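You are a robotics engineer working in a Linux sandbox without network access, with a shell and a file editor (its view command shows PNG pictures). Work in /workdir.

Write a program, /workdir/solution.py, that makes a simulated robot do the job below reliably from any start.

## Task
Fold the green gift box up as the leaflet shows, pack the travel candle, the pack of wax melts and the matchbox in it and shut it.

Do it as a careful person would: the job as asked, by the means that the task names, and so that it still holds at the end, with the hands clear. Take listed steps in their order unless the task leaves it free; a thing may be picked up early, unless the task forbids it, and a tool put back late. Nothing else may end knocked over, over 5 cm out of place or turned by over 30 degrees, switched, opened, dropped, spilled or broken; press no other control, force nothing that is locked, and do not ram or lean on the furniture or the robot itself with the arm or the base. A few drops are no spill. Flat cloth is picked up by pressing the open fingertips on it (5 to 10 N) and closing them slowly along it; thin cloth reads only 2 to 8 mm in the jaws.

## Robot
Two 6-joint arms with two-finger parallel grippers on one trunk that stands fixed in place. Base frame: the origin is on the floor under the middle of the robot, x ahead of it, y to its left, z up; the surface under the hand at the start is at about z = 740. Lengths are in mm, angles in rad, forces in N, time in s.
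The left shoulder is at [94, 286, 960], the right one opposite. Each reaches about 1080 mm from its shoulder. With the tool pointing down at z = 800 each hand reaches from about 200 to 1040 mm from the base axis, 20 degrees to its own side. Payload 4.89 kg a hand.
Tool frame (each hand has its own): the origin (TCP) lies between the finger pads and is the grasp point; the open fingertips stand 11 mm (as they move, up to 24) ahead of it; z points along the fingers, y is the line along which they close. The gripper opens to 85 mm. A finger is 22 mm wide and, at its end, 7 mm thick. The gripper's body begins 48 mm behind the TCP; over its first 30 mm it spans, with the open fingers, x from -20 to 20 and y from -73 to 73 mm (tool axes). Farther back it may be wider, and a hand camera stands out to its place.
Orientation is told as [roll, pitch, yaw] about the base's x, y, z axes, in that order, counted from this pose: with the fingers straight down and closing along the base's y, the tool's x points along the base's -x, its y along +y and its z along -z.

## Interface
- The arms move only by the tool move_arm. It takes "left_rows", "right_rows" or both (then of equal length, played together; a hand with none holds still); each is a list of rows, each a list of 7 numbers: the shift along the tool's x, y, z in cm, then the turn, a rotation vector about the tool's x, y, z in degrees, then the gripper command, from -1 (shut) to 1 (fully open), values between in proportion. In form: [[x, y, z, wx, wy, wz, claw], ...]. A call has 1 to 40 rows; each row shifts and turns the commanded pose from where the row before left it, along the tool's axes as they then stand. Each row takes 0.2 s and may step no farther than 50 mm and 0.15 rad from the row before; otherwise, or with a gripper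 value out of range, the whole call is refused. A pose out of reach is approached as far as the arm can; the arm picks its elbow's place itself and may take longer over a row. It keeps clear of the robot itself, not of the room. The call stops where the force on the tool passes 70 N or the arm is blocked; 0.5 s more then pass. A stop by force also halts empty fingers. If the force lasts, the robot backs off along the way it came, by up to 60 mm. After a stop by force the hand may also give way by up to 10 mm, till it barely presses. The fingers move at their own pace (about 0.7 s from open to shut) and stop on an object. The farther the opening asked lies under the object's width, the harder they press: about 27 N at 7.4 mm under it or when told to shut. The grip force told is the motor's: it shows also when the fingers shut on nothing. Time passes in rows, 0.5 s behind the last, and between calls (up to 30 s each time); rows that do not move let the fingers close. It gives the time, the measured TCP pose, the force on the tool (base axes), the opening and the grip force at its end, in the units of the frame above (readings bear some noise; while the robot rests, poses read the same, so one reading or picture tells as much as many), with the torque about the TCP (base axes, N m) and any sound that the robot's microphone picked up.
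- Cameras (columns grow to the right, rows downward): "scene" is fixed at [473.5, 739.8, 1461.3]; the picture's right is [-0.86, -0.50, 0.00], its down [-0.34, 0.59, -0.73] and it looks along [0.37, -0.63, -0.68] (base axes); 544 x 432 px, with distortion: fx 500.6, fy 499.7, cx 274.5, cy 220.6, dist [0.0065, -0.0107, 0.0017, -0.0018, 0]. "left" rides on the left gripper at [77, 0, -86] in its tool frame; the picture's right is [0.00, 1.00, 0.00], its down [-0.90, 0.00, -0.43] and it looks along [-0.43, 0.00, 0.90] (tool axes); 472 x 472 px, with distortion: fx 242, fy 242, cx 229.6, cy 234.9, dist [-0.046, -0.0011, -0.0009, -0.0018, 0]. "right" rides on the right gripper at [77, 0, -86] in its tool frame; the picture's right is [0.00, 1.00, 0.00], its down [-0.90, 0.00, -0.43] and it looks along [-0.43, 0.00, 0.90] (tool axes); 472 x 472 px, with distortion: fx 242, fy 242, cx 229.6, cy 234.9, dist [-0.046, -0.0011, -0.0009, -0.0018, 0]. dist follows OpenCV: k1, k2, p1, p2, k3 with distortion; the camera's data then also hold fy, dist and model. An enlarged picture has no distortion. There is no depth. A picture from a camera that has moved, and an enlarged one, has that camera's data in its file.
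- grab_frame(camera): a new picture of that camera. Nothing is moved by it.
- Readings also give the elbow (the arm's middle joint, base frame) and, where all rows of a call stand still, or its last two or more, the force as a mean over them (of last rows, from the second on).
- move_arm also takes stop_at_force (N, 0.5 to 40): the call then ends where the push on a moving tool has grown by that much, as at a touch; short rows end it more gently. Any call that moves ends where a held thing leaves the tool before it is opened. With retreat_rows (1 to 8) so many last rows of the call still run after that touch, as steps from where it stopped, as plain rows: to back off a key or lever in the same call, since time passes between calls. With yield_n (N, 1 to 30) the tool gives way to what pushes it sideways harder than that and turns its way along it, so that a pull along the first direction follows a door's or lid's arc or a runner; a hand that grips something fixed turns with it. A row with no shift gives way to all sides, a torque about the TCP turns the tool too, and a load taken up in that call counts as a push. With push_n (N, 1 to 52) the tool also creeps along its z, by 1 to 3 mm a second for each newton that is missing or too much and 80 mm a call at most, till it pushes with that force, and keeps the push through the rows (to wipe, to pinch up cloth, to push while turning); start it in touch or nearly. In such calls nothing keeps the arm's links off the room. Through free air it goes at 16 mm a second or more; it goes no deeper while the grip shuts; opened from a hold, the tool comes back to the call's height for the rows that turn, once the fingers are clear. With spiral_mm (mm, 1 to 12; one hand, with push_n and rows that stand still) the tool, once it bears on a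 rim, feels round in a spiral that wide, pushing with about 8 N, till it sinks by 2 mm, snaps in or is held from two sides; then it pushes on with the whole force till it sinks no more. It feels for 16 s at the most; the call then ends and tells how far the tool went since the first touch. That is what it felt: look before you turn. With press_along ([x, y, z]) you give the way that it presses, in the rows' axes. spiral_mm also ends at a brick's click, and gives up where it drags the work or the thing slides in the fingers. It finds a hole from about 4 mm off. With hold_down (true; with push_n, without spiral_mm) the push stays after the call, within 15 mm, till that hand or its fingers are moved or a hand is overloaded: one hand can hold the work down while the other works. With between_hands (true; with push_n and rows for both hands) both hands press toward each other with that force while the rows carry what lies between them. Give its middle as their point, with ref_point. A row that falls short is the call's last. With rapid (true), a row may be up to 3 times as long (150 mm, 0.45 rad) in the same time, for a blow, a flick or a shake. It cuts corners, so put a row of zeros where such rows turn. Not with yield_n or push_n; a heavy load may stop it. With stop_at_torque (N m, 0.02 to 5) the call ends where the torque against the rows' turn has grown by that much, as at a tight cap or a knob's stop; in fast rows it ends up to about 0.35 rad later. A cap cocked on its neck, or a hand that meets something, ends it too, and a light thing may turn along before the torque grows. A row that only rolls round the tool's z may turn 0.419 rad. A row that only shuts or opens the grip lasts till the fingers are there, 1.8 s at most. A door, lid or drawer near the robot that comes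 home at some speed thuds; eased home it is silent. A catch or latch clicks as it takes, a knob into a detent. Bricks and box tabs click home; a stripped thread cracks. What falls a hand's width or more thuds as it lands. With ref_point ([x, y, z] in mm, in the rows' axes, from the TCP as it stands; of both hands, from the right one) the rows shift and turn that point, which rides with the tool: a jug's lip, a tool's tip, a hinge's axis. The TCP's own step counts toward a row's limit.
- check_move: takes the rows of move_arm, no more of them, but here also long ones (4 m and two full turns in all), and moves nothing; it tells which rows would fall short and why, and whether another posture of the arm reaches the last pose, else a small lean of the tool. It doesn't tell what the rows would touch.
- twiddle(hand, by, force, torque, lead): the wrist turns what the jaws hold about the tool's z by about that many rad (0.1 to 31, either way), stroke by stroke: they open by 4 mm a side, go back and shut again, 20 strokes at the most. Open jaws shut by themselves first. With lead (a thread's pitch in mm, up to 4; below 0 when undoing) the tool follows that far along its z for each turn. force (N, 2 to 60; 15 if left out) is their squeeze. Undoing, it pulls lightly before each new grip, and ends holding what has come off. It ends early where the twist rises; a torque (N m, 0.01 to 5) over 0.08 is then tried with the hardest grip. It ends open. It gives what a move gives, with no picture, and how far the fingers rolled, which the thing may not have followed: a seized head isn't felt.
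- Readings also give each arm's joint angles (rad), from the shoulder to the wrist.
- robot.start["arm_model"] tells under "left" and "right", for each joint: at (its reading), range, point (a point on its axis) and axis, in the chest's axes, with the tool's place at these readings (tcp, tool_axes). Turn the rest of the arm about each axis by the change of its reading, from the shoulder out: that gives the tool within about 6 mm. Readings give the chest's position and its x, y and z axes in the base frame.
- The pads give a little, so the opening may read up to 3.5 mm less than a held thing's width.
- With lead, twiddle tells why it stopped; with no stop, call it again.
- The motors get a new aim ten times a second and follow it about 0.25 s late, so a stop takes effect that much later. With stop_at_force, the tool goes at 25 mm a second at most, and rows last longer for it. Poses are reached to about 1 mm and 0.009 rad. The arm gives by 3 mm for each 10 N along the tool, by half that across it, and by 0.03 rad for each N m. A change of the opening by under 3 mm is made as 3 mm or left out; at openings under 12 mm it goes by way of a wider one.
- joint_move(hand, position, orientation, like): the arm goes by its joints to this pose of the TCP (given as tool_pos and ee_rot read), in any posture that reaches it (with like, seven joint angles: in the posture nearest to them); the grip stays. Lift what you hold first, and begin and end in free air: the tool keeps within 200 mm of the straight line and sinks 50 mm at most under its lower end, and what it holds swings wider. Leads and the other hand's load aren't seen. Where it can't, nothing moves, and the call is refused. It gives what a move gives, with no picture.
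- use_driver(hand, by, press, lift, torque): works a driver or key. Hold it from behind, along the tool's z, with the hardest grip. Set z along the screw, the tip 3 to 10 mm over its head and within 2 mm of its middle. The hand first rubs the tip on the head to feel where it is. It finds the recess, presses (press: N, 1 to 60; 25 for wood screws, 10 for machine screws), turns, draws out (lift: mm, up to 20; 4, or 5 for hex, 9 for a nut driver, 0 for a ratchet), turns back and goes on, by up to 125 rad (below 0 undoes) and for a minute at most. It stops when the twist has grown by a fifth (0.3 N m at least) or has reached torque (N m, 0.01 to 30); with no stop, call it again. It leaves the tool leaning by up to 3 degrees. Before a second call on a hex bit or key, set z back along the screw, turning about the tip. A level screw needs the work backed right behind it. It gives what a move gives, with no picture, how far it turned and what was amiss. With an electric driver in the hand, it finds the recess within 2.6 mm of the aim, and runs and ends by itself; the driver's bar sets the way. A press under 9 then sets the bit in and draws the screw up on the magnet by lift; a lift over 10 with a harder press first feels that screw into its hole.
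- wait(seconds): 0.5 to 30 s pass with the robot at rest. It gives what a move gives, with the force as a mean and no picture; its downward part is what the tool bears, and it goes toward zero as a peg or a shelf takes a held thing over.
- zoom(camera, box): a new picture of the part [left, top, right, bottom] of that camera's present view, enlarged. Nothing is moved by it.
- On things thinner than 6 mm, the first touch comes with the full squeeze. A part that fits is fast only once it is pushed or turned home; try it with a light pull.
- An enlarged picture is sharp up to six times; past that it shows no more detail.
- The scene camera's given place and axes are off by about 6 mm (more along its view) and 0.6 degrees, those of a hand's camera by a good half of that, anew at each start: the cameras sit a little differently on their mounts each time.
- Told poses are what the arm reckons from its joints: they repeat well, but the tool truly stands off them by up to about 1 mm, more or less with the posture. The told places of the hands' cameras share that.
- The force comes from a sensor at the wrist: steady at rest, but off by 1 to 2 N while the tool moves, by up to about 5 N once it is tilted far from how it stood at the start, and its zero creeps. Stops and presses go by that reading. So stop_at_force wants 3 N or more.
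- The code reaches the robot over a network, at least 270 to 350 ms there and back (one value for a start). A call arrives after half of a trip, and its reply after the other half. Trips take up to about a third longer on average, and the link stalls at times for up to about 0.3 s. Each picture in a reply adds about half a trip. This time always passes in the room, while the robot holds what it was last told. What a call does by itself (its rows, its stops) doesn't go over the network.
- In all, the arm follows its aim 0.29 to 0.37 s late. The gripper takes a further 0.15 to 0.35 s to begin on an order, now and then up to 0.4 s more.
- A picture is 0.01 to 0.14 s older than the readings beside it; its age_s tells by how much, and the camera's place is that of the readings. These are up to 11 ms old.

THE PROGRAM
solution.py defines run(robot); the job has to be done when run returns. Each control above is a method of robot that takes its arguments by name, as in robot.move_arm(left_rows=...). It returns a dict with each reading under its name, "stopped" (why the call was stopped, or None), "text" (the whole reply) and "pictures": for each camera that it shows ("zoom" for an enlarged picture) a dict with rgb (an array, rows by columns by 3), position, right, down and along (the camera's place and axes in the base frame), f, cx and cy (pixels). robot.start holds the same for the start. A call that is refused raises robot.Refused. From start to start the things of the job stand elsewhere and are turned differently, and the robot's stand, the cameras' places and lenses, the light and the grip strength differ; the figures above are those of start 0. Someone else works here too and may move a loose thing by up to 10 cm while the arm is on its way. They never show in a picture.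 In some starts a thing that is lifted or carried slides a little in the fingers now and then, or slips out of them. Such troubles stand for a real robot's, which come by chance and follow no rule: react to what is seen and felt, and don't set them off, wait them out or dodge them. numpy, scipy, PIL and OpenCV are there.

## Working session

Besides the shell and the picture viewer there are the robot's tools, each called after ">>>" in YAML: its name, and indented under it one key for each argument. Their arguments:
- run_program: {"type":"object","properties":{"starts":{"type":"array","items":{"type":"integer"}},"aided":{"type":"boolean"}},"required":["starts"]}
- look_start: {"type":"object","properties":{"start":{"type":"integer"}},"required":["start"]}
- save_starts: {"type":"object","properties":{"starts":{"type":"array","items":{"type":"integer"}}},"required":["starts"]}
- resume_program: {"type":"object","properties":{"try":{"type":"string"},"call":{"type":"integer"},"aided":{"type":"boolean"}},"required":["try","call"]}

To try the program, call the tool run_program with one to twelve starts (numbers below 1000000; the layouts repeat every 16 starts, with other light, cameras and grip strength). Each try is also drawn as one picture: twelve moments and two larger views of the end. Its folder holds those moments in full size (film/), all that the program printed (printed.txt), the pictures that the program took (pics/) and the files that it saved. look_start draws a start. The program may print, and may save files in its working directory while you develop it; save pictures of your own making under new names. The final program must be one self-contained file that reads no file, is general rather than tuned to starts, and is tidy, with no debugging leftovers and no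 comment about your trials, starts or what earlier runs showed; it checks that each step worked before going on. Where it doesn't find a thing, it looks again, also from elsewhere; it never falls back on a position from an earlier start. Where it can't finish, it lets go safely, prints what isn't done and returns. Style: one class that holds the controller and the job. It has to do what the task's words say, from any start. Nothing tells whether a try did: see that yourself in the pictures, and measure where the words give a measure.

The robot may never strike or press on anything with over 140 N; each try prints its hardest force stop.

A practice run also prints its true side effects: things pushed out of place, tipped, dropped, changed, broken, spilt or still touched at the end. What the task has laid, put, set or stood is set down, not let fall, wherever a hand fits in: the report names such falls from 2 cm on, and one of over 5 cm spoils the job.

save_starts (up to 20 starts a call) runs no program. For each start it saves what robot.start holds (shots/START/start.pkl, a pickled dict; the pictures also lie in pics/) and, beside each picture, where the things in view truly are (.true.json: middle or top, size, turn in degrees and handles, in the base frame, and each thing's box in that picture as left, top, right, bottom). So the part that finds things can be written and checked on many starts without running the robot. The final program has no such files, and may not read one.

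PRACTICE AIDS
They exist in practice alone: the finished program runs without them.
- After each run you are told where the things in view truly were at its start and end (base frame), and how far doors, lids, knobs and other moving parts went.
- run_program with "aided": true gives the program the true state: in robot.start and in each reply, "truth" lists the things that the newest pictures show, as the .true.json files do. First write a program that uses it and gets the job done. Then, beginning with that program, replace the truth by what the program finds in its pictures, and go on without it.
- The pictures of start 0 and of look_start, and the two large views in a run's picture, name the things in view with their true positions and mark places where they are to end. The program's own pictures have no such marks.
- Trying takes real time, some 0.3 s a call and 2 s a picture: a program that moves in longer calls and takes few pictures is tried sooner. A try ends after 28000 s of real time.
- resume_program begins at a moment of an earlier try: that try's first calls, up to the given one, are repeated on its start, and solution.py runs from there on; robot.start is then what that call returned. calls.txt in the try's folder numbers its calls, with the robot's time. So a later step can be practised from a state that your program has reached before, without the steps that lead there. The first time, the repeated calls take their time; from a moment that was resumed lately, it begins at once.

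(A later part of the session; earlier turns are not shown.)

```bash
cd /workdir; cat parts/a_head.py parts/b_paths.py
```

```text
"""Folds a roll-end gift box from its flat blank, packs three things in it and shuts it."""
import itertools
import re

import cv2
import numpy as np
from scipy.optimize import least_squares
from scipy.spatial import cKDTree
from scipy.spatial.transform import Rotation

HANDS = ("left", "right")
SIDE = {"left": -1, "right": 1}
OTHER = {"left": "right", "right": "left"}
TOOL_DOWN = np.diag([-1.0, 1.0, -1.0])
X, Y, UP = np.eye(3)
TABLE_Z = 740.0

# The left arm; the right one is its mirror image.
ARM_BASE, UPPER_ARM, FOREARM, NECK, HAND = np.array([60.0, 420.0, 960.0]), 425.0, 392.0, 100.0, 242.0
SHOULDER_INSET, FOREARM_INSET, WRIST_INSET = 138.0, 7.0, 134.0
JOINT_LOW, JOINT_HIGH = np.array([[-2.9, -1.6, 0.22, -1.1, 0.3, -3.0], [2.9, 1.9, 2.75, 4.7, 2.84, 3.0]])
LEVERS = np.array([850.0, 850.0, 600.0, 300.0, 270.0, 100.0])
HAND_CAMERA = np.array([77.0, 0.0, -86.0])

# The things in packing order: length, width, height, where each is set down and how far it is then pushed aside.
CANDLE, MELTS, MATCHBOX = "travel candle", "pack of wax melts", "matchbox"
THINGS = {
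    CANDLE: dict(size=(56, 56, 26), place=(18, 12), push=(27, 5), bite=11, offset=0),
    MELTS: dict(size=(72, 40, 18), place=(-26, 4), push=(-26, 0), bite=11, offset=0),
    MATCHBOX: dict(size=(56, 36, 17), place=(-4, -14), push=None, bite=9, offset=4),
}

LABEL = 47.0

# The box, in its own frame: origin under the middle of its floor, x to the right, y towards the lid.
CARD = 1.5
HALF_X, HALF_Y, WALL = 90.7, 53.6, 60.0
EAR_X, WING_X, RIM = 88.4, 82.5, 4.7
LID_Y, TUCK_Y, BALANCE_Y = 113.6, 218.1, 57.0
OVERHANG = 28.0


def both_halves(half):
    return half + [(-x, y) for x, y in reversed(half)]


def strip(x0, y0, x1, y1):
    return [(x0, -y0), (x1, -y1), (x1, y1), (x0, y0)]


def blank_panels():
    """For each panel of the flat blank: the panel it hangs on, a point on its crease, the way it points, its outline."""
    ear = [(EAR_X, 56.5), (133, 56.5), (137, 60), (137, 97.5), (113.5, 111.5), (EAR_X, 112.5)]
    wing = [(WING_X, 114.5), (95, 118), (105, 123.5), (122, 141), (135.5, 159), (135.5, 195), (WING_X, 214)]
    tuck = [(78.5, TUCK_Y), (78.5, 252), (76, 262), (68, 270.5), (57, 273.5)]
    panels = {
        "floor": (None, (0, 0), (0, 1), both_halves([(HALF_X, -HALF_Y), (HALF_X, HALF_Y)])),
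        "front": ("floor", (0, -HALF_Y), (0, -1), both_halves([(EAR_X, -HALF_Y), (EAR_X, -113), (10, -113), (7, -105)])),
        "back": ("floor", (0, HALF_Y), (0, 1), both_halves([(EAR_X, HALF_Y), (EAR_X, LID_Y)])),
        "lid": ("back", (0, LID_Y), (0, 1), both_halves([(83.5, LID_Y), (83.5, TUCK_Y)])),
        "tuck": ("lid", (0, TUCK_Y), (0, 1), both_halves(tuck)),
    }
    for hand, side in SIDE.items():
        for name, parent, crease, outline in [
                ("front ear", "front", EAR_X, [(x, -y) for x, y in ear]), ("back ear", "back", EAR_X, ear),
                ("outer", "floor", HALF_X, strip(HALF_X, 54.5, 150.8, 54.5)),
                ("rim", hand + " outer", 150.8, strip(150.8, 54.5, 155.5, 52)),
                ("inner", hand + " rim", 155.5, strip(155.5, 51.5, 215, 48.5)), ("wing", "lid", WING_X, wing)]:
            panels[f"{hand} {name}"] = parent, (side * crease, 0), (side, 0), [(side * x, y) for x, y in outline]
    return panels


PANELS = blank_panels()


def vec(*values):
    return np.array(values, float)


def unit(v):
    return np.asarray(v, float) / np.linalg.norm(v, axis=-1, keepdims=True)


def dot(a, b):
    return np.sum(a * b, axis=-1)


def sin(degrees):
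    return np.sin(np.radians(degrees))


def cos(degrees):
    return np.cos(np.radians(degrees))


def wrap(degrees):
    return (degrees + 180) % 360 - 180


def turn(axis, degrees):
    return cv2.Rodrigues(unit(axis) * np.radians(degrees))[0]


def rigid(position=(0, 0, 0), axes=np.eye(3)):
    pose = np.eye(4)
    pose[:3, :3], pose[:3, 3] = axes, position
    return pose


def flat(x, y, heading=0.0, z=0.0):
    return rigid((x, y, z), turn(UP, heading))


def hinge(point, axis, degrees):
    """The motion that turns space about a line."""
    axes = turn(axis, degrees)
    return rigid(np.asarray(point, float) - axes @ point, axes)


def carry(pose, points):
    return np.asarray(points, float) @ pose[:3, :3].T + pose[:3, 3]


def within(frame, pose):
    """A pose as seen from a frame."""
    return np.linalg.solve(frame, pose)


def shifted(pose, by):
    return rigid(by) @ pose


def backed(pose, by):
    return pose @ rigid((0, 0, -by))


def heading_of(pose):
    return np.degrees(np.arctan2(pose[1, 0], pose[0, 0]))


def gap(a, b):
    return np.linalg.norm(a[:3, 3] - b[:3, 3])


def turn_between(a, b):
    return Rotation.from_matrix(a[:3, :3].T @ b[:3, :3]).as_rotvec()


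def blend(a, b, share):
    return rigid(a[:3, 3] + share * (b[:3, 3] - a[:3, 3]), a[:3, :3] @ cv2.Rodrigues(share * turn_between(a, b))[0])


def tip_ahead(opening):
    """How far the fingertips stand ahead of the tool's origin."""
    return np.interp(opening, [0, 20, 40, 60, 85], [24, 24, 22.2, 18.6, 11])


def tool(tip, along, camera, opening=0.0, finger=None):
    """The tool pose that points along `along`, camera to the side of `camera`, with `tip` between the
    fingertips or, given `finger`, at the inner edge of the fingertip that lies on that side."""
    z = unit(along)
    x = unit(np.asarray(camera, float) - z * (z @ camera))
    y = np.cross(z, x)
    origin = np.asarray(tip, float) - tip_ahead(opening) * z
    if finger is not None:
        origin = origin - np.sign(y @ finger) * y * opening / 2
    return rigid(origin, np.column_stack([x, y, z]))


def touching(panel, spot, along, camera):
    """The pose of a shut hand whose fingertips touch the outer face of a panel at `spot` (as on the flat blank)."""
    pose = tool((0, 0, 0), along, camera)
    corners = carry(pose, [(x * sx, y * sy, z) for sx in (-1, 1) for sy in (-1, 1)
                           for x, y, z in ((11, 0, 24), (11, 5.8, 24), (7, 13, 17.5))])
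    inward = panel[:3, 2]
    depth = corners @ inward
    weights = np.exp((depth - depth.max()) / 2.5)
    contact = weights @ corners / weights.sum()
    contact += inward * (depth.max() - contact @ inward)
    return shifted(pose, carry(panel, (*spot, 0)) - contact)


def folded(name, angles):
    """Where a panel of the flat blank goes when the creases stand at `angles`."""
    parent, crease, (dx, dy), _ = PANELS[name]
    if parent is None:
        return np.eye(4)
    return folded(parent, angles) @ hinge((*crease, CARD / 2), (dy, -dx, 0), angles.get(name, 0.0))


def outline_of(name):
    return np.array([(x, y, CARD / 2) for x, y in PANELS[name][3]])


def edge_points(name, spacing):
    """Points along a panel's outline, and the outline's direction at each."""
    points, ways, corners = [], [], outline_of(name)
    for a, b in zip(corners, np.roll(corners, -1, 0)):
        count = max(1, round(np.linalg.norm(b - a) / spacing))
        points += [a + (b - a) * (k + 0.5) / count for k in range(count)]
        ways += [unit(b - a)] * count
    return np.array(points), np.array(ways)


def face_points(name):
    """Points all over a panel."""
    edge = edge_points(name, 12)[0]
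    return np.vstack([edge.mean(0) + share * (edge - edge.mean(0)) for share in (1.0, 0.7, 0.35)])


EDGES = {name: edge_points(name, 5) for name in PANELS}
FACES = {name: face_points(name) for name in PANELS}


def card_points(angles):
    return np.vstack([carry(folded(name, angles), points) for name, points in FACES.items()])


def solve_arm(hand, poses):
    """The elbow-up joint angles for tool poses; a row of NaN for a pose out of reach."""
    poses = np.reshape(poses, (-1, 4, 4)) * vec(1, -SIDE[hand], 1, 1)[:, None]
    x, z = poses[:, :3, 0], poses[:, :3, 2]
    wrist = poses[:, :3, 3] - HAND * z - ARM_BASE
    with np.errstate(invalid="ignore"):
        bearing = np.arctan2(wrist[:, 1], wrist[:, 0]) + np.arcsin(WRIST_INSET / np.hypot(wrist[:, 0], wrist[:, 1]))
        out = np.outer(np.cos(bearing), X) + np.outer(np.sin(bearing), Y)
        across = np.cross(UP, out)
        neck = unit(np.cross(z, across))
        far, high = dot(wrist - NECK * neck, out), (wrist - NECK * neck)[:, 2]
        elbow = np.arccos((far ** 2 + high ** 2 - UPPER_ARM ** 2 - FOREARM ** 2) / (2 * UPPER_ARM * FOREARM))
        shoulder = np.arctan2(far, high) - np.arctan2(FOREARM * np.sin(elbow), UPPER_ARM + FOREARM * np.cos(elbow))
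        joints = np.column_stack([-bearing, shoulder, elbow, shoulder + elbow + np.arctan2(neck[:, 2], dot(neck, out)),
                                  np.arccos(-dot(z, across)), np.arctan2(dot(np.cross(neck, x), z), -dot(neck, x))])
    joints[~((joints > JOINT_LOW) & (joints < JOINT_HIGH)).all(1)] = np.nan
    return joints


def place_arm(hand, joints, opening=85.0):
    """The tool poses at these joint angles, and for each the balls (x, y, z, radius) that enclose the arm."""
    bearing, shoulder, elbow, pitch, tilt, roll = np.reshape(joints, (-1, 6)).T[:, :, None]
    out = np.cos(bearing) * X - np.sin(bearing) * Y
    across = np.cross(UP, out)
    start = ARM_BASE - SHOULDER_INSET * across
    bend = start + UPPER_ARM * (np.sin(shoulder) * out + np.cos(shoulder) * UP)
    inner_bend = bend + (SHOULDER_INSET - FOREARM_INSET) * across
    end = inner_bend + FOREARM * (np.sin(shoulder + elbow) * out + np.cos(shoulder + elbow) * UP)
    nape = end - (WRIST_INSET - FOREARM_INSET) * across
    neck = np.cos(pitch - shoulder - elbow) * out + np.sin(pitch - shoulder - elbow) * UP
    z = np.sin(tilt) * np.cross(across, neck) - np.cos(tilt) * across
    x = np.sin(roll) * np.cross(z, neck) - np.cos(roll) * neck
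    y, tcp = np.cross(z, x), nape + NECK * neck + HAND * z
    links = [(start, bend, 62, 6), (bend - 20 * across, inner_bend, 62, 3), (inner_bend, end, 48, 8),
             (end + 15 * across, nape, 45, 4), (nape - 20 * neck, nape + NECK * neck, 45, 3),
             (tcp - 275 * z, tcp - 100 * z, 43, 6), (tcp - 35 * x - 102 * z, tcp + 78 * x - 100 * z, 24, 4),
             (tcp - 50 * y - 66 * z, tcp + 50 * y - 66 * z, 25, 4)]
    for way in (-1, 1):
        tip = tcp + way * (opening / 2 + 3) * y + (tip_ahead(opening) - 10) * z
        links.append((tip, tip + way * 7 * y - 42 * z, 13, 3))
    mirror = vec(1, -SIDE[hand], 1)
    balls = np.concatenate([np.dstack([np.linspace(a, b, count, axis=1) * mirror, np.full((len(a), count), radius)])
                            for a, b, radius, count in links], axis=1)
    poses = np.tile(np.eye(4), (len(tcp), 1, 1))
    poses[:, :3] = np.stack([x * mirror, np.cross(z * mirror, x * mirror), z * mirror, tcp * mirror], axis=2)
    return poses, balls


def swept(hand, poses):
    """The balls that enclose the arm at any of these tool poses."""
    balls = place_arm(hand, solve_arm(hand, poses))[1].reshape(-1, 4)
    return balls[~np.isnan(balls[:, 0])]


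def as_balls(points, radius):
    return np.c_[points, np.full(len(points), radius)]


def room_between(balls, others):
    """For each posture of an arm, the least distance to any of the other balls."""
    others = np.reshape(others, (-1, 4))
    apart = np.linalg.norm(balls[:, :, None, :3] - others[:, :3], axis=3) - balls[:, :, None, 3] - others[:, 3]
    return apart.min(axis=(1, 2))


def reachable(hand, poses):
    return not np.isnan(solve_arm(hand, poses)).any()


def camera_pose(picture):
    return rigid(picture["position"], np.column_stack([picture[axis] for axis in ("right", "down", "along")]))


def is_card(colour):
    return (colour[..., 0] < -0.17) & (colour[..., 1] < -0.08)


def is_wood(colour):
    red, blue, value = np.moveaxis(colour, -1, 0)
    return (red > 0) & (red < 0.6) & (blue < -0.25) & (value > 30) & (red - blue > np.interp(value, [80, 180], [0.6, 0.42]))


def is_thing(name, colour):
    """The melts are purple, the matchbox is red, and the candle tin has a white label on top."""
    red, blue, value = np.moveaxis(colour, -1, 0)
    if name == MELTS:
        return (red > 0.08) & (blue > 0.18) & (value > 40)
    if name == MATCHBOX:
        return (red > 0.58) & (blue > -0.5) & (red + blue > 0.3) & (value > 50)
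    return (abs(red - 0.04) < 0.13) & (abs(blue + 0.08) < 0.19) & (value > 105)


def grid(xs, ys, z=0.0):
    return np.dstack([*np.meshgrid(xs, ys), np.full((len(ys), len(xs)), z)])


def disc(radius):
    return cv2.getStructuringElement(cv2.MORPH_ELLIPSE, (2 * round(radius) + 1,) * 2)


# Hand poses in the box's frame.

def table_pin(hand, panel):
    """Shut fingertips just over the floor or the tuck flap of the flat card, the hand leaning to its own side."""
    x, y, lean = {"floor": (55, 22, -0.2), "tuck": (62, 255, 0.3)}[panel]
    return tool((SIDE[hand] * x, y, 7), (-0.8 * SIDE[hand], -lean, -1), -Y)


def front_grip(hand, angle=90.0, tipped=0.0):
    """The hand holds the front wall at `angle`, with the floor `tipped` about its back crease."""
    side = SIDE[hand]
    grip = tool((35 * side, -HALF_Y - 23, CARD / 2), (-side * sin(25), cos(25), 0), side * X)
    return hinge((0, HALF_Y, CARD / 2), -X, tipped) @ folded("front", {"front": angle}) @ grip


def tipping_path(hand):
    """The floor is tipped over until the back crease is folded far enough to stay up."""
    return [shifted(front_grip(hand, 50 - 55 * tipped / 140, tipped), (1 + sin(tipped)) * UP) for tipped in range(0, 141, 10)]


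def ear_path(hand, wall):
    """The fingertips sweep an ear round to 160 degrees, from where it springs back to a right angle."""
    side, way = SIDE[hand], {"front": -1, "back": 1}[wall]
    name, path = f"{hand} {wall} ear", []
    for angle in range(-35, 161, 15):
        if wall == "back":
            stand, lean = 60, np.interp(angle, [0, 60, 110], [0.1, -0.15, -0.47])
            out = np.interp(angle, [0, 90, 130], [1.15, 1.3, 0.85])
        else:
            stand, lean, out = 90, np.interp(angle, [0, 160], [0.2, -0.1]), 0.45
        panel = folded(name, {wall: stand, name: angle})
        pose = touching(panel, (side * (EAR_X + 36), way * (HALF_Y + 26)), (-side * out, -way * lean, -1), side * X)
        path.append(shifted(pose, UP * max(0.0, 17 - carry(pose, (0, 0, 24))[2])))
    return [shifted(path[0], (side * 50, 0, 40) if wall == "back" else 70 * UP)] + path


def ear_grip(hand, angle):
    """The hand holds the back wall at `angle` by its ear."""
    side, name = SIDE[hand], hand + " back ear"
    grip = tool((side * (EAR_X + 22), HALF_Y + 26, CARD / 2), (-side * sin(34), -cos(34), 0), side * X)
    return folded(name, {"back": angle, name: 90}) @ grip


def tilting_motions(towards, swing):
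    """The box is tilted over the crease of a side wall, which then stands off the table. A hand that would run out
    of reach swings the box round meanwhile."""
    side = SIDE[towards]
    return [flat(0, 0, -side * swing * share, 1) @ hinge((side * HALF_X, 0, 0), side * Y, 55 * share)
            for share in np.linspace(0, 1, 6)]


def side_wall_path(hand):
    """The fingertips go under the side wall and push it upright."""
    side, path = SIDE[hand], []
    for outer, curl, spot in [(12, 0, 262), (12, 0, 200), (30, 3, 200), (45, 12, 195), (55, 12, 170), (65, 0, 140),
                              (80, 0, 134), (91, 0, 134)]:
        angles = {hand + " outer": outer, hand + " rim": curl, hand + " inner": curl}
        panel = folded(hand + (" inner" if spot > 155 else " outer"), angles)
        path.append(touching(panel, (side * spot, 0), (-side * sin(48), 0, -cos(48)), -Y))
    path[0][2, 3] = path[1][2, 3] = path[1][2, 3] + 3
    return path


def rolling_path(hand):
    """Poses and openings: one finger rolls the inner wall over while the other backs the outer wall."""
    side, path = SIDE[hand], []
    for outer, curl in [(42, 0), (56, 2), (70, 12), (82, 22), (88, 30)] + [(90, c) for c in (38, 45, 52, 59, 66, 72)]:
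        angles = {hand + " outer": outer, hand + " rim": curl, hand + " inner": curl}
        tip = carry(folded(hand + " inner", angles), (side * np.interp(curl, [45, 60], [199, 204]), -4, 0))
        tilt = np.interp(curl, [45, 72], [48, 0])
        opening = max((HALF_X + CARD / 2 - side * tip[0]) / cos(tilt), 58 if curl < 45 else 0)
        path.append((tool(tip, (-side * sin(tilt), 0, -cos(tilt)), -Y, opening, UP - side * X), opening))
    for opening in (28, 21, 14, 6):
        path.append((tool((side * (HALF_X + CARD / 2), -4, tip[2]), -UP, -Y, opening, side * X), opening))
    return path


def wall_grip(hand, height=26.0):
    """The hand holds a finished side wall."""
    return tool((SIDE[hand] * (HALF_X - RIM / 2), -12, height), (0, sin(22), -cos(22)), -Y)


def rim_press(hand, lean):
    """The fingertips rest on a side wall's rim; leaning out, they leave the lid room to pass."""
    side = SIDE[hand]
    out = np.interp(lean, [10, 25], [-3, 6])
    return tool((side * (HALF_X + CARD / 2 + out * cos(lean)), -12 * (lean > 10), 61.7 - out * sin(lean)),
                (-side * sin(lean), 0, -cos(lean)), side * X)


def thing_grip(name, heading=0.0, lean=10.0):
    """Pose and opening of a hand that holds a thing, in the frame of the thing's middle. As they are left out,
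    `heading` and `lean` give the grip for packing."""
    thing = THINGS[name]
    length, width, height = thing["size"]
    across = length if heading % 180 else width
    tip = (thing["offset"] * (across == width), 0, max(height - thing["bite"], 3 + 11 * abs(sin(lean))) - height / 2)
    return flat(0, 0, heading) @ tool(tip, (-sin(lean), 0, -cos(lean)), X, across), across


def thing_grips(name, leans, step):
    return [thing_grip(name, heading, lean) for lean in leans for heading in range(0, 360, 30 if name == CANDLE else step)]


def packing_path(name):
    """The thing comes in over the front wall, under the lid's overhang, and down to its place."""
    thing = THINGS[name]
    pose = flat(*thing["place"], -90, CARD + thing["size"][2] / 2) @ thing_grip(name)[0]
    y = thing["place"][1]
    return [shifted(pose, by) for by in ((0, -35 - y, 90), (0, -max(0, y), 62), (0, 0, 8), (0, 0, 0))]


def pushing_path(name):
    """One open finger pushes the thing aside, while the hand tilts to keep the other clear of the wall."""
    thing = THINGS[name]
    (x, y), (dx, dy), (_, width, height) = thing["place"], thing["push"], thing["size"]
    side, lean = np.sign(dx), turn(X, 10)
    return [tool((x - side * (width / 2 + 3.5 * (tilt == 0)) + dx * share, y + dy * share,
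                  CARD + height - thing["bite"] + 2 * share),
                 lean @ (side * sin(tilt) * X - cos(tilt) * UP), lean @ -Y, width + 7, -side * X)
            for share, tilt in ((0, 0), (0, 9), (0.25, 16), (0.5, 22), (0.75, 27), (1, 31))]


def wing_path(hand):
    """The fingertips sweep a wing of the upright lid round, from where it springs back to a right angle."""
    side, name, path = SIDE[hand], hand + " wing", []
    for angle in range(-28, 153, 15):
        lean = np.interp(angle, [0, 60, 120], [0.4, -0.1, -0.7])
        path.append(touching(folded(name, {"back": 87, name: angle}), (side * (WING_X + 42), LID_Y + 48),
                             (-side * 1.2, -lean, -1), side * X))
    return [shifted(path[0], (side * 50, 0, 30))] + path


def tuck_fork(hand, lid, tuck):
    """The jaws straddle the tuck flap."""
    grip = tool((SIDE[hand] * 45, TUCK_Y + 20, CARD / 2), -Y, SIDE[hand] * X)
    return folded("tuck", {"back": 87, "lid": lid, "tuck": tuck}) @ grip


def tuck_path(hand):
    return [tuck_fork(hand, lid, tuck) for lid, tuck in ((1, 0), (-5, 30), (-14, 60), (-26, 85), (-36, 98))]


def lid_path(hand):
    """The fingertips push the lid nearly shut."""
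    path = []
    for lid in range(-15, 86, 10):
        lean = np.interp(lid, [-15, 10, 85], [5, 20, 8])
        path.append(touching(folded("lid", {"back": 90, "lid": lid}), (SIDE[hand] * 35, TUCK_Y - 22),
                             (0, -sin(lean), -cos(lean)), SIDE[hand] * X))
    return [shifted(path[0], (0, 10, 50))] + path


def knee_pinch(hand, lid, tuck):
    """Pose and opening with one fingertip on the lid and the other on the tuck flap."""
    angles = {"back": 90, "lid": lid, "tuck": tuck}
    on_lid = carry(folded("lid", angles), (SIDE[hand] * 35, TUCK_Y - 22, 0))
    on_tuck = carry(folded("tuck", angles), (SIDE[hand] * 35, TUCK_Y + 28, 0))
    opening = np.linalg.norm(on_tuck - on_lid)
    return tool((on_lid + on_tuck) / 2, np.cross(X, on_tuck - on_lid), SIDE[hand] * X, opening), opening


def tucking_path(hand):
    """Poses and openings: the pinch curls the tuck flap and leads it behind the front wall. The hand then turns
    about the finger on the lid, so that the other one lifts off, and pushes the lid down."""
    path = [knee_pinch(hand, lid, tuck) for lid, tuck in
            ((50, 55), (49, 70), (48, 85), (47, 100), (46, 116), (52, 116), (60, 116), (67, 116))]
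    opening = path[-1][1]
    for lid, lean in ((68, -25), (68, -10), (69, 5), (70, 20), (78, 20), (86, 16)):
        tip = carry(folded("lid", {"back": 90, "lid": lid}), (SIDE[hand] * 35, TUCK_Y - 22, 0))
        path.append((tool(tip, (0, -sin(lean), -cos(lean)), SIDE[hand] * X, opening, Y), opening))
    return path


def poses_of(path):
    return np.array([step[0] if isinstance(step, tuple) else step for step in path])


def moved(frame, path):
    return [(frame @ step[0], step[1]) if isinstance(step, tuple) else frame @ step for step in path]


# What the two hands do at the same time, stage by stage, for choosing where the box is to lie.

def edge_stage(holder):
    grip, pin = front_grip(holder, 30), table_pin(OTHER[holder], "floor")
    return [{holder: [backed(grip, 45), grip, front_grip(holder, 50)], OTHER[holder]: [shifted(pin, 30 * UP), pin]}]


def tipping_stage(holder):
    pin = table_pin(OTHER[holder], "tuck")
    return [{holder: tipping_path(holder), OTHER[holder]: [shifted(pin, 30 * UP), pin]}]


def folding_stage(holder, swing):
    first, second = holder, OTHER[holder]
    scenes = [{first: [front_grip(first, 10, 80), front_grip(first, 142)]},
              {second: [motion @ front_grip(second) for motion in tilting_motions(first, swing)]},
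              {first: [motion @ wall_grip(first) for motion in tilting_motions(second, 0)]},
              {first: [front_grip(first), backed(front_grip(first), 55)],
               second: [front_grip(second), backed(front_grip(second), 55)]},
              {second: [front_grip(second)], first: side_wall_path(first)},
              {second: [backed(ear_grip(second, 62), 50), ear_grip(second, 62), ear_grip(second, 89)]},
              {second: [ear_grip(second, 89)], first: rolling_path(first) + [backed(wall_grip(first), 55)]},
              {first: [wall_grip(first)], second: side_wall_path(second) + rolling_path(second)}]
    for hand in HANDS:
        scenes += [{OTHER[hand]: [front_grip(OTHER[hand])], hand: ear_path(hand, "back") + ear_path(hand, "front")},
                   {hand: [shifted(rim_press(hand, 10), 30 * UP)]}]
    return scenes


def closing_stage(closer):
    holder = OTHER[closer]
    return [{closer: [backed(wall_grip(closer), 60), wall_grip(closer)], holder: wing_path(holder)},
            {holder: [backed(wall_grip(holder), 60), wall_grip(holder)],
             closer: wing_path(closer) + [backed(tuck_path(closer)[0], 50)] + tuck_path(closer)},
            {holder: [shifted(rim_press(holder, 25), 40 * UP), rim_press(holder, 25)],
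             closer: lid_path(closer) + tucking_path(closer)},
            {closer: [pose for name in THINGS for pose in packing_path(name)]}]
```

```bash
cd /workdir; cat parts/c_move.py parts/d_see.py
```

```text
class GiftBoxJob:
    """A step that fails for good raises RuntimeError."""

    def __init__(self, robot):
        self.robot = robot
        self.now = robot.start
        self.aim = {hand: self.pose(hand) for hand in HANDS}
        self.jaw = {hand: min(85.0, self.now[hand + "_opening"]) for hand in HANDS}
        self.busy, self.yielding = set(), set()
        self.load = dict.fromkeys(HANDS)
        self.clicks = 0
        self.mount = {camera: np.eye(4) for camera in ("scene", *HANDS)}
        self.first_pictures = robot.start["pictures"]
        self.on_hand = {hand: within(self.pose(hand), camera_pose(self.first_pictures[hand])) for hand in HANDS}
        # Until the table is seen, all that lies ahead at its height counts as solid.
        self.table, self.ends, self.clutter = flat(300, 0, -90, TABLE_Z), vec(-700, 700), None
        self.box, self.angles = None, {}
        self.things, self.packed = {}, []
        self.edge_place = self.tip_place = self.work_place = self.holder = self.closer = self.swing = None

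    # ------------------------------------------------------------------ moving

    def pose(self, hand):
        axes = Rotation.from_euler("xyz", self.now[hand + "_ee_rot"]).as_matrix() @ TOOL_DOWN
        return rigid(self.now[hand + "_tool_pos"], axes)

    def joints(self, hand):
        return np.delete(self.now[hand + "_joint angles"], 2)

    def arm(self, hand):
        return place_arm(hand, self.joints(hand), self.jaw[hand])[1]

    def go(self, hand, *path, step=30.0, twist=0.12, **options):
        """Moves through poses or (pose, opening) pairs; None stands still for a row.
        Returns whether the end was reached without a touch or the loss of the load."""
        goals, pose, opening = [], self.aim[hand], self.jaw[hand]
        for entry in path:
            goal, width = entry if isinstance(entry, tuple) else (entry, opening)
            goal = pose if goal is None else goal
            need = max(gap(pose, goal) / step, np.linalg.norm(turn_between(pose, goal)) / twist)
            count = max(1, int(np.ceil(need - 1e-6)))
            goals += [(blend(pose, goal, k / count), opening + (width - opening) * k / count) for k in range(1, count + 1)]
            pose, opening = goal, width
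        if hand not in self.yielding:
            self.make_way(OTHER[hand], swept(hand, [pose for pose, _ in goals[::-2]]))
        for first in range(0, len(goals), 40):
            stopped, row = self.send(hand, goals[first:first + 40], options)
            if not stopped:
                continue
            if "left the tool" in stopped:
                # Card that slides off the pads counts as lost, too.
                rest = goals[first + row - 1:]
                return not self.load[hand] and self.go(hand, *rest, step=step * 1.05, twist=twist * 1.05, **options)
            if "stop_at_force" in options:
                return False
            raise RuntimeError(f"the {hand} hand was {stopped}")
        return True

    def send(self, hand, goals, options):
        """Plays up to 40 rows and keeps track of the commanded pose. Returns why and in which row it stopped."""
        poses = [self.aim[hand]] + [pose for pose, _ in goals]
        rows = [[*map(float, within(a, b)[:3, 3] / 10), *map(float, np.degrees(turn_between(a, b))),
                 float(np.clip(opening / 42.5 - 1, -1, 1))] for a, (b, opening) in zip(poses, goals)]
        self.take_reply(self.robot.move_arm(**{hand + "_rows": rows}, **options))
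        stopped, at, row = self.now["stopped"], self.pose(hand), len(goals)
        self.aim[hand] = poses[-1]
        if stopped:
            named = re.search(r"row (\d+)", stopped)
            row = min(int(named.group(1)), row) if named else 1
            a, line = poses[row - 1], poses[row][:3, 3] - poses[row - 1][:3, 3]
            on_line = "row's line" in stopped and line @ line > 0.01
            self.aim[hand] = shifted(a, line * ((at - a)[:3, 3] @ line) / (line @ line)) if on_line else at
        elif hand + " hand out of reach" in self.now["text"]:
            self.aim[hand] = at
        elif "push_n" in options:
            self.aim[hand] = rigid(at[:3, 3] - 5 * UP, poses[-1][:3, :3])
        self.jaw[hand] = goals[row - 1][1]
        return stopped, row

    def take_reply(self, reply):
        self.now = reply
        self.clicks += sum(sounds.count("click") for sounds in re.findall(r"heard:(.*)", reply["text"]))

    def settle(self, hand):
        """In free air, the commanded pose is the measured one."""
        at = self.pose(hand)
        self.aim[hand] = blend(self.aim[hand], at, 1.0 if gap(at, self.aim[hand]) > 1.6 else 0.3)

    def set_jaw(self, hand, opening):
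        self.go(hand, (None, opening), None, None)

    def withdraw(self, hand, by=55.0, up=0.0, opening=None):
        if opening is not None:
            self.set_jaw(hand, opening)
        self.go(hand, shifted(backed(self.aim[hand], by), up * UP))
        self.settle(hand)
        self.busy.discard(hand)

    def press(self, hand, newtons, *path, **options):
        """Presses down on what lies under the fingertips, along a path if one is given."""
        down = self.aim[hand][:3, :3].T @ -UP
        return self.go(hand, *(path or [None] * 5), push_n=newtons, press_along=down.tolist(), **options)

    def wait(self, seconds):
        self.take_reply(self.robot.wait(seconds=seconds))

    def room(self, balls, near=()):
        """For each posture, the arm's least distance to the furniture, the robot's beam and the points `near`."""
        radius, outer = balls[..., 3], np.arange(balls.shape[1]) >= 17
        x, y, z = np.moveaxis(carry(np.linalg.inv(self.table), balls[..., :3]), -1, 0)
        inside = np.minimum(x - self.ends[0], self.ends[1] - x)
        apart = [np.linalg.norm(np.maximum(0, [-inside, -y, z]), axis=0) + 25 * (radius < 20),
                 np.where(outer, np.hypot(*np.maximum(0, [balls[..., 0] - 175, balls[..., 2] - 798])), np.inf),
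                 np.where(np.arange(balls.shape[1]) >= 24, inside + 60, np.inf)]
        if self.clutter is not None:
            apart.append(np.hypot(self.clutter.query(np.dstack([x, y]))[0], np.maximum(0, z - 290)))
        if len(near):
            apart.append(cKDTree(near).query(balls[..., :3], distance_upper_bound=150)[0])
        return (np.min(apart, axis=0) - radius).min(1)

    def loose_points(self, without=None):
        """Points on the card and on the things that lie about."""
        points = [] if self.box is None else [carry(self.box, card_points(self.angles))]
        corners = np.array(list(itertools.product(np.linspace(-0.5, 0.5, 5), (-0.5, 0, 0.5), (0.5,))))
        points += [carry(pose, corners * THINGS[name]["size"]) for name, pose in self.things.items() if name != without]
        return np.vstack(points + [np.zeros((0, 3))])

    def route(self, hand, goal, opening, beside):
        """Postures that lead to the goal clear of everything, `beside` being the other arm; or None."""
        def ways_out(pose):
            inward = unit(ARM_BASE * (1, -SIDE[hand], 0) - pose[:3, 3] * (1, 1, 0))
            joints = solve_arm(hand, [shifted(backed(pose, back), up * UP + pull * inward) for back, up, pull in (
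                (0, 0, 0), (60, 0, 0), (0, 60, 0), (0, 140, 0), (0, 230, 0), (60, 100, 0), (0, 70, 70), (0, 170, 130))])
            return joints[~np.isnan(joints[:, 0])]

        def postures(corners):
            return np.vstack([corners[:1]] + [np.linspace(a, b, int(abs(b - a) @ LEVERS / 25) + 2)[1:]
                                              for a, b in zip(corners, corners[1:])])

        def is_clear(joints):
            poses, balls = place_arm(hand, joints, max(opening, self.jaw[hand]))
            if self.load[hand]:
                balls = np.hstack([balls, np.c_[poses[:, :3] @ (0, 0, 24, 1), np.full(len(poses), 38)][:, None]])
            room = self.room(balls, near)
            gone = np.r_[0, np.cumsum(np.linalg.norm(np.diff(balls[:, 24:, :3], axis=0), axis=2).max(1))]

            def enough(room):
                return (room > np.minimum(22, np.minimum(room[0] + gone / 5, room[-1] + (gone[-1] - gone) / 5)) - 4).all()
            return enough(room) and (beside is None or enough(room_between(balls, beside)))

        start, end, near = self.joints(hand), solve_arm(hand, goal)[0], self.loose_points(self.load[hand])
        pairs = list(itertools.product([start, *ways_out(self.aim[hand])[1:]], ways_out(goal)))
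        random = np.random.default_rng(0)
        detours = [(a, (a + b) / 2 + random.normal(0, 0.35, 6) * (1, 1, 1, 1, 0.6, 0.3), b)
                   for a, b in (pairs[k] for k in random.integers(len(pairs), size=250))]
        for choices in (pairs, [way for way in detours if ((way[1] > JOINT_LOW) & (way[1] < JOINT_HIGH)).all()]):
            for corners in sorted((np.array([start, *via, end]) for via in choices),
                                  key=lambda corners: (abs(np.diff(corners, axis=0)) @ LEVERS).sum()):
                if is_clear(postures(corners)):
                    return [postures(leg) for leg in zip(corners, corners[1:]) if abs(leg[1] - leg[0]).max() > 0.01]
        return None

    def travel(self, hand, goal, opening=None, then=()):
        """Goes to a pose by a clear way. An idle other arm first makes way for this and for the poses `then`."""
        opening = self.jaw[hand] if opening is None else opening
        other, ahead = OTHER[hand], solve_arm(hand, poses_of([goal, *then]))
        if np.isnan(ahead).any():
            raise RuntimeError(f"the {hand} hand cannot reach its work")
        if other not in self.busy:
            legs = self.route(hand, goal, opening, None) or []
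            self.make_way(other, place_arm(hand, np.vstack([ahead] + [leg[::3] for leg in legs]))[1])
        legs = self.route(hand, goal, opening, self.arm(other))
        if legs is None:
            raise RuntimeError(f"the {hand} hand has no clear way")
        return self.follow(hand, legs, goal, opening)

    def follow(self, hand, legs, goal, opening):
        path, step = [], 30 if self.load[hand] else 45
        for leg in legs:
            poses = place_arm(hand, leg)[0]
            rows = np.cumsum([0] + [max(gap(a, b) / step, np.linalg.norm(turn_between(a, b)) / 0.13)
                                    for a, b in zip(poses, poses[1:])])
            marks = np.interp(np.linspace(0, rows[-1], int(rows[-1] * 1.05) + 2)[1:], rows, np.arange(len(leg)))
            path += [*place_arm(hand, leg[0] + np.outer(marks / (len(leg) - 1), leg[-1] - leg[0]))[0], None]
        path = path[:-2] + [goal, goal]
        path = path[:len(path) // 2] + [(pose, opening) for pose in path[len(path) // 2:]]
        arrived = self.go(hand, *path, step=step, twist=0.13)
        if arrived and gap(self.pose(hand), goal) > 12:
            raise RuntimeError(f"the {hand} hand did not arrive")
        self.settle(hand)
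        if arrived and gap(self.aim[hand], goal) > 1.5:
            return self.go(hand, goal)
        return arrived

    def make_way(self, hand, balls):
        """Moves an idle arm out of the way of the other arm's coming postures."""
        if hand in self.busy or not len(balls) or room_between(self.arm(hand), balls)[0] > 15:
            return
        spots = itertools.product(np.arange(self.ends[0] + 180, self.ends[1] - 60, 70), (-170, -70, 40, 160), (200, 300))
        rests = [tool(carry(self.table, spot), -UP, ARM_BASE * (1, -SIDE[hand], 1) - carry(self.table, spot)) for spot in spots]
        joints = solve_arm(hand, rests)
        near, beside = self.loose_points(), self.arm(OTHER[hand])
        for margin in (70, 25):
            for k in np.argsort(abs(joints - self.joints(hand)) @ LEVERS)[:np.isfinite(joints[:, 0]).sum()]:
                arm = place_arm(hand, joints[k])[1]
                if min(room_between(arm, balls), room_between(arm, beside), self.room(arm, near) + 30) > margin:
                    legs = self.route(hand, rests[k], self.jaw[hand], beside)
                    if legs is not None:
                        self.yielding.add(hand)
                        self.follow(hand, legs, rests[k], self.jaw[hand])
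                        self.yielding.clear()
                        return

    # ------------------------------------------------------------------ seeing

    def view(self, camera, picture=None):
        """A picture, with how much redder and bluer than green, and how bright, each pixel is. The arms are
        blacked out."""
        picture = picture or self.robot.grab_frame(camera=camera)["pictures"][camera]
        light = np.log(cv2.GaussianBlur(picture["rgb"].astype(np.float32), (0, 0), 0.7) + 8)
        colour = np.dstack([light[..., 0] - light[..., 1], light[..., 2] - light[..., 1], np.exp(light.max(2))])
        view = dict(picture, camera=camera, colour=colour, told=camera_pose(picture))
        around = np.array([(cos(a) * cos(b), sin(a) * cos(b), sin(b)) for a in range(0, 360, 45) for b in (-60, 0, 60)])
        for hand in HANDS:
            for ball in self.arm(hand)[0, :24 if hand == camera else 38]:
                shell = ball[:3] + around * (ball[3] * 1.15 + 4)
                if carry(np.linalg.inv(view["told"]), shell)[:, 2].min() > 15:
                    cv2.fillConvexPoly(colour, cv2.convexHull(np.int32(self.project(view, shell))), (0, 0, 0))
        return view

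    def close_up(self, camera, target, radius):
        """An enlarged view of what lies within `radius` of the target."""
        picture = self.first_pictures[camera]
        told = camera_pose(picture) if camera == "scene" else self.pose(camera) @ self.on_hand[camera]
        middle = self.project(dict(picture, camera=camera, told=told), target)
        half, size = picture["f"] * radius / np.linalg.norm(target - told[:3, 3]), vec(*picture["rgb"].shape[1::-1])
        half = np.minimum(half, size / 2)
        middle = np.clip(middle, half, size - half)
        box = [int(edge) for edge in np.r_[middle - half, middle + half]]
        return self.view(camera, self.robot.zoom(camera=camera, box=box)["pictures"]["zoom"])

    def look(self, hand, target, radius, way, distance, camera=(0, 0, 0)):
        """A close-up of the target from about `distance` away in the direction `way`, if it can be with the camera on
        the hand's side `camera`; None if the hand gets nowhere near."""
        ways = np.array([unit(way)] + [(cos(a) * cos(up), sin(a) * cos(up), sin(up))
                                       for up in (25, 38, 51, 64, 77) for a in range(0, 360, 20 + 20 * (up > 70))])
        poses, costs = [], []
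        for towards, share in itertools.product(ways[ways @ ways[0] > 0.4], (1, 0.8, 1.3)):
            aimed = tool((0, 0, 0), -towards, X + 0.1 * Y)[:3, :3]
            for roll in range(0, 360, 30):
                axes = aimed @ turn(UP, roll)
                poses.append(rigid(target + towards * distance * share - axes @ HAND_CAMERA, axes))
                costs.append(5 * np.linalg.norm(towards - ways[0]) + 4 * abs(share - 1) - 3 * axes[:, 0] @ camera)
< truncated lines 256-290 >
...:
        return self.sample(view, self.project(view, points))

    def find_table(self, views):
        """Sets the table's frame (x along the near edge, y away from the robot) and its ends."""
        points = grid(np.arange(0, 1500, 5.0), np.arange(-1300, 1300, 5.0), TABLE_Z)
        seen = [self.colours(view, points) for view in views]
        wood = np.any([cv2.morphologyEx(np.uint8(is_wood(c)), cv2.MORPH_OPEN, disc(3)) for c in seen], axis=0)
        card = np.any([is_card(c) for c in seen], axis=0)
        count, labels, stats, _ = cv2.connectedComponentsWithStats(
            cv2.morphologyEx(np.uint8(wood | card), cv2.MORPH_CLOSE, disc(4)))
        if count < 2 or stats[1:, cv2.CC_STAT_AREA].max() < 4000:
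            return False
        top = (labels == 1 + stats[1:, cv2.CC_STAT_AREA].argmax()) & (cv2.morphologyEx(np.uint8(wood), cv2.MORPH_CLOSE, disc(4)) > 0)
        floor = np.any([c[..., 2] > 30 for c in seen], axis=0) & ~card & ~top
        rim = points[top & (cv2.erode(np.uint8(top), disc(1)) == 0) & (cv2.dilate(np.uint8(floor), disc(1)) > 0)]
        best = 0
        for heading in np.arange(-160, -20, 0.5):
            inward = flat(0, 0, heading)[:3, 1]
            depth = rim @ inward
            near = np.percentile(points[top][::7] @ inward, 1)
            for offset in np.arange(near - 30, near + 30, 3):
                on_edge = abs(depth - offset) < 6
                if on_edge.sum() > best:
                    best, edge = on_edge.sum(), rim[on_edge, :2]
        if best < 50:
            return False
        dx, dy, x, y = cv2.fitLine(np.float32(edge), cv2.DIST_HUBER, 0, 0.01, 0.01).ravel()
        self.table = flat(x, y, np.degrees(np.arctan2(dy, dx)) + 180 * (dy > 0), TABLE_Z)
        self.ends = np.percentile(carry(np.linalg.inv(self.table), points[top])[:, 0], [0.3, 99.7])
        return True

    def find_edge(self, view):
        """Sets the table's frame more exactly, by a view of its near edge from above."""
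        xs, ys = np.arange(*self.ends, 4.0), np.arange(-50, 50.0)
        colour = self.colours(view, carry(self.table, grid(xs, ys)))
        wood = np.float32(is_wood(colour))
        floor = (1 - wood) * ~is_card(colour) * (colour[..., 2] > 25)
        step = cv2.blur(wood, (1, 13))[13:] * cv2.blur(floor, (1, 13))[:-13]
        seen = step.max(0) > 0.7
        if seen.sum() < 40:
            return False
        edge = np.c_[xs, ys[step.argmax(0)] + 6.5][seen]
        dx, dy, x, y = cv2.fitLine(np.float32(edge), cv2.DIST_HUBER, 0, 0.01, 0.01).ravel()
        self.table = self.table @ flat(0, y - x * dy / dx, np.degrees(np.arctan(dy / dx)))
        return True

    def find_clutter(self, views):
        """Notes where anything but the card and the three things stands on the table."""
        cells = grid(np.arange(self.ends[0] + 40, self.ends[1] - 40, 5.0), np.arange(60, 640, 5.0))
        points = carry(self.table, cells)
        seen = [self.colours(view, points) for view in views]
        free = [is_wood(c) for c in seen] + [np.linalg.norm(points - pose[:3, 3], axis=2) < 65 for pose in self.things.values()]
        free.append(cKDTree(self.loose_points()).query(points)[0] < 30)
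        taken = np.any([c[..., 2] > 30 for c in seen], axis=0) & ~np.any(free, axis=0)
        taken = cv2.morphologyEx(np.uint8(taken), cv2.MORPH_OPEN, disc(3)) > 0
        self.clutter = cKDTree(np.vstack([cells[taken], cells[-1]])[:, :2])

    def find_blank(self, views):
        """The rough pose of the flat blank, or None."""
        xs, ys = np.arange(0, 1500, 6.0), np.arange(-1200, 1200, 6.0)
        seen = [self.colours(view, grid(xs, ys, TABLE_Z + CARD)) for view in views]
        votes = np.float32(np.where(np.any([is_wood(c) for c in seen], axis=0), -1,
                                    np.any([is_card(c) for c in seen], axis=0)))
        best, pose = 0.55, None
        for heading in range(0, 360, 4):
            shape = np.zeros((101, 101), np.float32)
            for name in PANELS:
                cv2.fillPoly(shape, [np.int32(np.round(carry(flat(300, 300, heading), outline_of(name))[:, :2] / 6))], 1)
            _, score, _, (column, row) = cv2.minMaxLoc(cv2.filter2D(votes, -1, shape / shape.sum(),
                                                                    borderType=cv2.BORDER_CONSTANT))
            if score > best:
                best, pose = score, flat(xs[column], ys[row], heading, TABLE_Z)
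        return pose

    def silhouette(self, view, box, angles, scale=1.0):
        shape = np.zeros(np.int32(scale * vec(*view["colour"].shape[:2])), np.uint8)
        for name in PANELS:
            corners = self.project(view, carry(box @ folded(name, angles), outline_of(name)))
            cv2.fillPoly(shape, [np.int32(corners * scale * 8)], 1, shift=3)
        return shape

    def search_box(self, views, creases):
        """Shifts, turns and bends the model until it covers the green in the views best. Returns pose and angles."""
        def unpack(values):
            bent = {name: self.angles.get(name, 0.0) + change for name, change in zip(creases, values[3:])}
            return self.box @ flat(*values[:3]), {**self.angles, **bent}

        def cover(values):
            total = sum((vote * self.silhouette(view, *unpack(values), 0.3)).sum() for view, vote in zip(views, votes))
            return total / green - 1e-4 * abs(values).sum()

        votes = [cv2.resize(np.float32(np.where(is_card(view["colour"]), 1, -1.0 * (view["colour"][..., 2] > 32))),
                            self.silhouette(view, self.box, {}, 0.3).shape[::-1], interpolation=cv2.INTER_AREA)
                 for view in views]
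        green = sum(np.maximum(vote, 0).sum() for vote in votes) + 1
        values = np.zeros(3 + len(creases))
        best = cover(values)
        for step in (4, 40, 40, 16, 16, 16, 6, 6):
            for change in np.diag([1, 1, 0.4] + [1] * len(creases)) * step:
                for trial in (values + change, values - change):
                    score = cover(trial)
                    if score > best:
                        best, values = score, trial
        return unpack(values)

    def outline_matches(self, view, box, angles, reach):
        """Pairs the card's outline, as the model has it, with green edges up to `reach` pixels away. Gives the
        matched points' indices, edge pixels and outward normals, and how many points were in plain view."""
        frames = {name: box @ folded(name, angles) for name in PANELS}
        shape = self.silhouette(view, box, angles)
        pixels, ahead = (self.project(view, np.vstack([carry(frames[name], points + step * ways)
                                                       for name, (points, ways) in EDGES.items()])) for step in (0, 1))
        normals = unit((ahead - pixels)[:, ::-1] * (1, -1) + 1e-9)
        sides = np.float32(pixels[:, None] + normals[:, None] * vec(-5, -2.5, 2.5, 5)[:, None])
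        covered = cv2.remap(shape, sides, None, cv2.INTER_NEAREST) > 0
        index = np.flatnonzero((covered == (1, 1, 0, 0)).all(1) | (covered == (0, 0, 1, 1)).all(1))
        if len(index) == 0:
            return index, pixels[index], normals[index], 0
        pixels, normals = pixels[index], normals[index] * np.where(covered[index, :1], 1, -1)
        steps = np.arange(-reach - 3, reach + 3.1, 0.5)
        colour = self.sample(view, pixels[:, None] + normals[:, None] * steps[:, None])
        card, lit = is_card(colour), colour[..., 2] > 32
        green = np.clip(0.1 - colour[..., 0], 0, 0.5)
        fall = green[:, :-12] + green[:, 3:-9] - green[:, 9:-3] - green[:, 12:]
        fall *= card[:, :-12] & ~card[:, 12:] & lit[:, 12:]
        at = (fall * (1 - 0.4 * abs(steps[6:-6]) / reach)).argmax(1)
        rows = np.arange(len(index))[:, None]
        found = fall[rows[:, 0], at] > 0.3
        slope = np.maximum(0, -np.diff(green[rows, at[:, None] + np.arange(13)])) ** 2 + 1e-9
        offset = steps[at] + slope @ (np.arange(12) / 2 + 0.25) / slope.sum(1)
        middle = len(steps) // 2
        plain = (lit | card)[:, middle - 6] & lit[:, middle + 6]
        return index[found], (pixels + normals * offset[:, None])[found], normals[found], plain.sum()

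    def fit_box(self, views, box, angles, creases, cameras):
        """Fits the box's pose, the named creases and the named cameras' mounts to the card's outline in the views.
        Returns the pose, the angles and the share of the outline that agrees."""
        def unpack(values):
            for camera, error in zip(cameras, values[4 + len(creases):].reshape(-1, 6)):
                self.mount[camera] = rigid(error[:3], cv2.Rodrigues(np.radians(error[3:]))[0])
            bent = {name: angles.get(name, 0.0) + change for name, change in zip(creases, values[4:])}
            return box @ flat(*values[:3]), {**angles, **bent}

        def misses(values):
            pose, bent = unpack(values)
            points = np.vstack([carry(pose @ folded(name, bent), EDGES[name][0]) for name in PANELS])
            return np.concatenate([dot(self.project(view, points[index]) - pixels, normals) + values[3]
                                   for view, (index, pixels, normals, _) in zip(views, matches)])

        def cost(values):
            miss = misses(values)
            return np.r_[np.sign(miss) * scale * np.sqrt(np.log1p((miss / scale) ** 2)), 2 * values / spread]

        spread = np.r_[60, 60, 20, 0.5, [12] * len(creases), np.tile([3, 3, 3, 0.35, 0.35, 0.35], len(cameras))]
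        values = np.zeros(len(spread))
        for reach in (20, 10, 6, 4):
            matches, scale = [self.outline_matches(view, *unpack(values), reach) for view in views], reach / 4
            values = least_squares(cost, values, max_nfev=15).x
        agree = np.sum(abs(misses(values)) < 2.5) / max(60, sum(match[3] for match in matches))
        return *unpack(values), agree

    def locate_box(self, *vantages, creases=(), cameras=()):
        """Measures the box's pose and the named creases. A vantage is a hand, the direction in the box's frame that
        it looks from, and optionally the side for its camera. Where the views don't agree with the model, the hands
        look again from farther away."""
        points = card_points(self.angles)
        middle = (points.min(0) + points.max(0)) / 2
        radius = np.linalg.norm(points - middle, axis=1).max() + 20
        for farther, swing in ((1, 0), (1.35, 35), (1.35, -35)):
            target, axes, views = carry(self.box, middle), self.box[:3, :3] @ turn(UP, swing), []
            for hand, way, *camera in vantages:
                views.append(self.look(hand, target, radius * farther, axes @ way, (200 + 0.75 * radius) * farther,
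                                       *(axes @ side for side in camera)))
            views = [view for view in views if view] + [self.close_up("scene", target, radius * farther + 40)]
            if farther > 1 and self.angles.get("back", 0) < 10:
                blank = self.find_blank(views)
                self.box = self.box if blank is None else blank
            mounts = dict(self.mount)
            box, angles, agree = self.fit_box(views, *self.search_box(views, creases), creases, cameras)
            if agree > 0.6:
                self.box, self.angles = box, angles
                return views
            self.mount = mounts
        raise RuntimeError("the box cannot be made out")

    def spot_thing(self, name, view, near=None):
        """The pose of a thing's middle, x along its length, and how well it shows; or None."""
        length, width, height = THINGS[name]["size"]
        cell = 2.0 if near is None else 1.0
        if near is None:
            xs, ys = np.arange(self.ends[0], self.ends[1], cell), np.arange(-20, 640, cell)
            points = carry(self.table, grid(xs, ys, height))
        else:
            points = grid(*(np.arange(-170, 170, cell) + near[k, 3] for k in (0, 1)), TABLE_Z + height)
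        colour = self.colours(view, points)
        mask = cv2.morphologyEx(np.uint8(is_thing(name, colour)), cv2.MORPH_CLOSE, disc(5 / cell))
        mask = cv2.morphologyEx(mask, cv2.MORPH_OPEN, disc(4 / cell))
        best = None
        for contour in cv2.findContours(mask, cv2.RETR_EXTERNAL, cv2.CHAIN_APPROX_NONE)[0]:
            rim = points[contour[:, 0, 1], contour[:, 0, 0], :2]
            (x, y), sides, heading = cv2.minAreaRect(np.float32(rim))
            pose = flat(x, y, heading + 90 * (sides[0] < sides[1]), TABLE_Z + height / 2)
            eye = within(pose, self.eye(view))[:3, 3]
            if name == CANDLE:
                ring = self.colours(view, carry(pose, [[(27 * cos(a), 27 * sin(a), height / 2) for a in range(0, 360, 10)]]))
                if np.mean(ring[..., 1] < -0.35) < 0.5:
                    continue
                expected, flank, filled = (LABEL, LABEL), np.zeros(2), np.pi / 4
            else:
                # The sides that face the camera widen the patch.
                expected, flank, filled = (length, width), height * abs(eye[:2]) / eye[2], 1.0
            excess = vec(max(sides), min(sides)) + cell - expected
            extra = np.clip(excess, 0, flank)
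            miss = abs(excess - extra).max()
            if miss < 8 and cv2.contourArea(contour) * cell ** 2 > 0.75 * filled * sides[0] * sides[1]:
                worth = 1 / np.linalg.norm(eye) / (4 + miss)
                if best is None or worth > best[1]:
                    best = pose @ flat(*(-np.sign(eye[:2]) * extra / 2)), worth
        return best

    def spot_things(self, names, views, near=None):
        """Updates the named things' poses from their best view. Returns whether all were seen."""
        seen = 0
        for name in names:
            finds = [find for find in (self.spot_thing(name, view, near) for view in views if view) if find]
            if finds:
                pose, before = max(finds, key=lambda find: find[1])[0], self.things.get(name, np.eye(4))
                turned = 0 if name == CANDLE else wrap(2 * (heading_of(pose) - heading_of(before))) / 2
                self.things[name], seen = rigid(pose[:3, 3], before[:3, :3] @ turn(UP, turned)), seen + 1
        return seen == len(names)

    def roam(self):
        """Views of the whole table from the free hands, from one place after another."""
        middle = self.ends.mean()
        for offset, depth, distance in ((260, 230, 520), (100, 330, 420), (420, 300, 420), (250, 100, 380)):
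            for hand in HANDS:
                target = carry(self.table, (middle + SIDE[hand] * offset, depth, 0))
                for looker in (hand, OTHER[hand]):
                    view = looker not in self.busy and self.look(
                        looker, target, distance, self.table[:3, :3] @ (0, -0.45, 1), distance, -0.3 * self.table[:3, 1])
                    if view:
                        yield view
                        break
```

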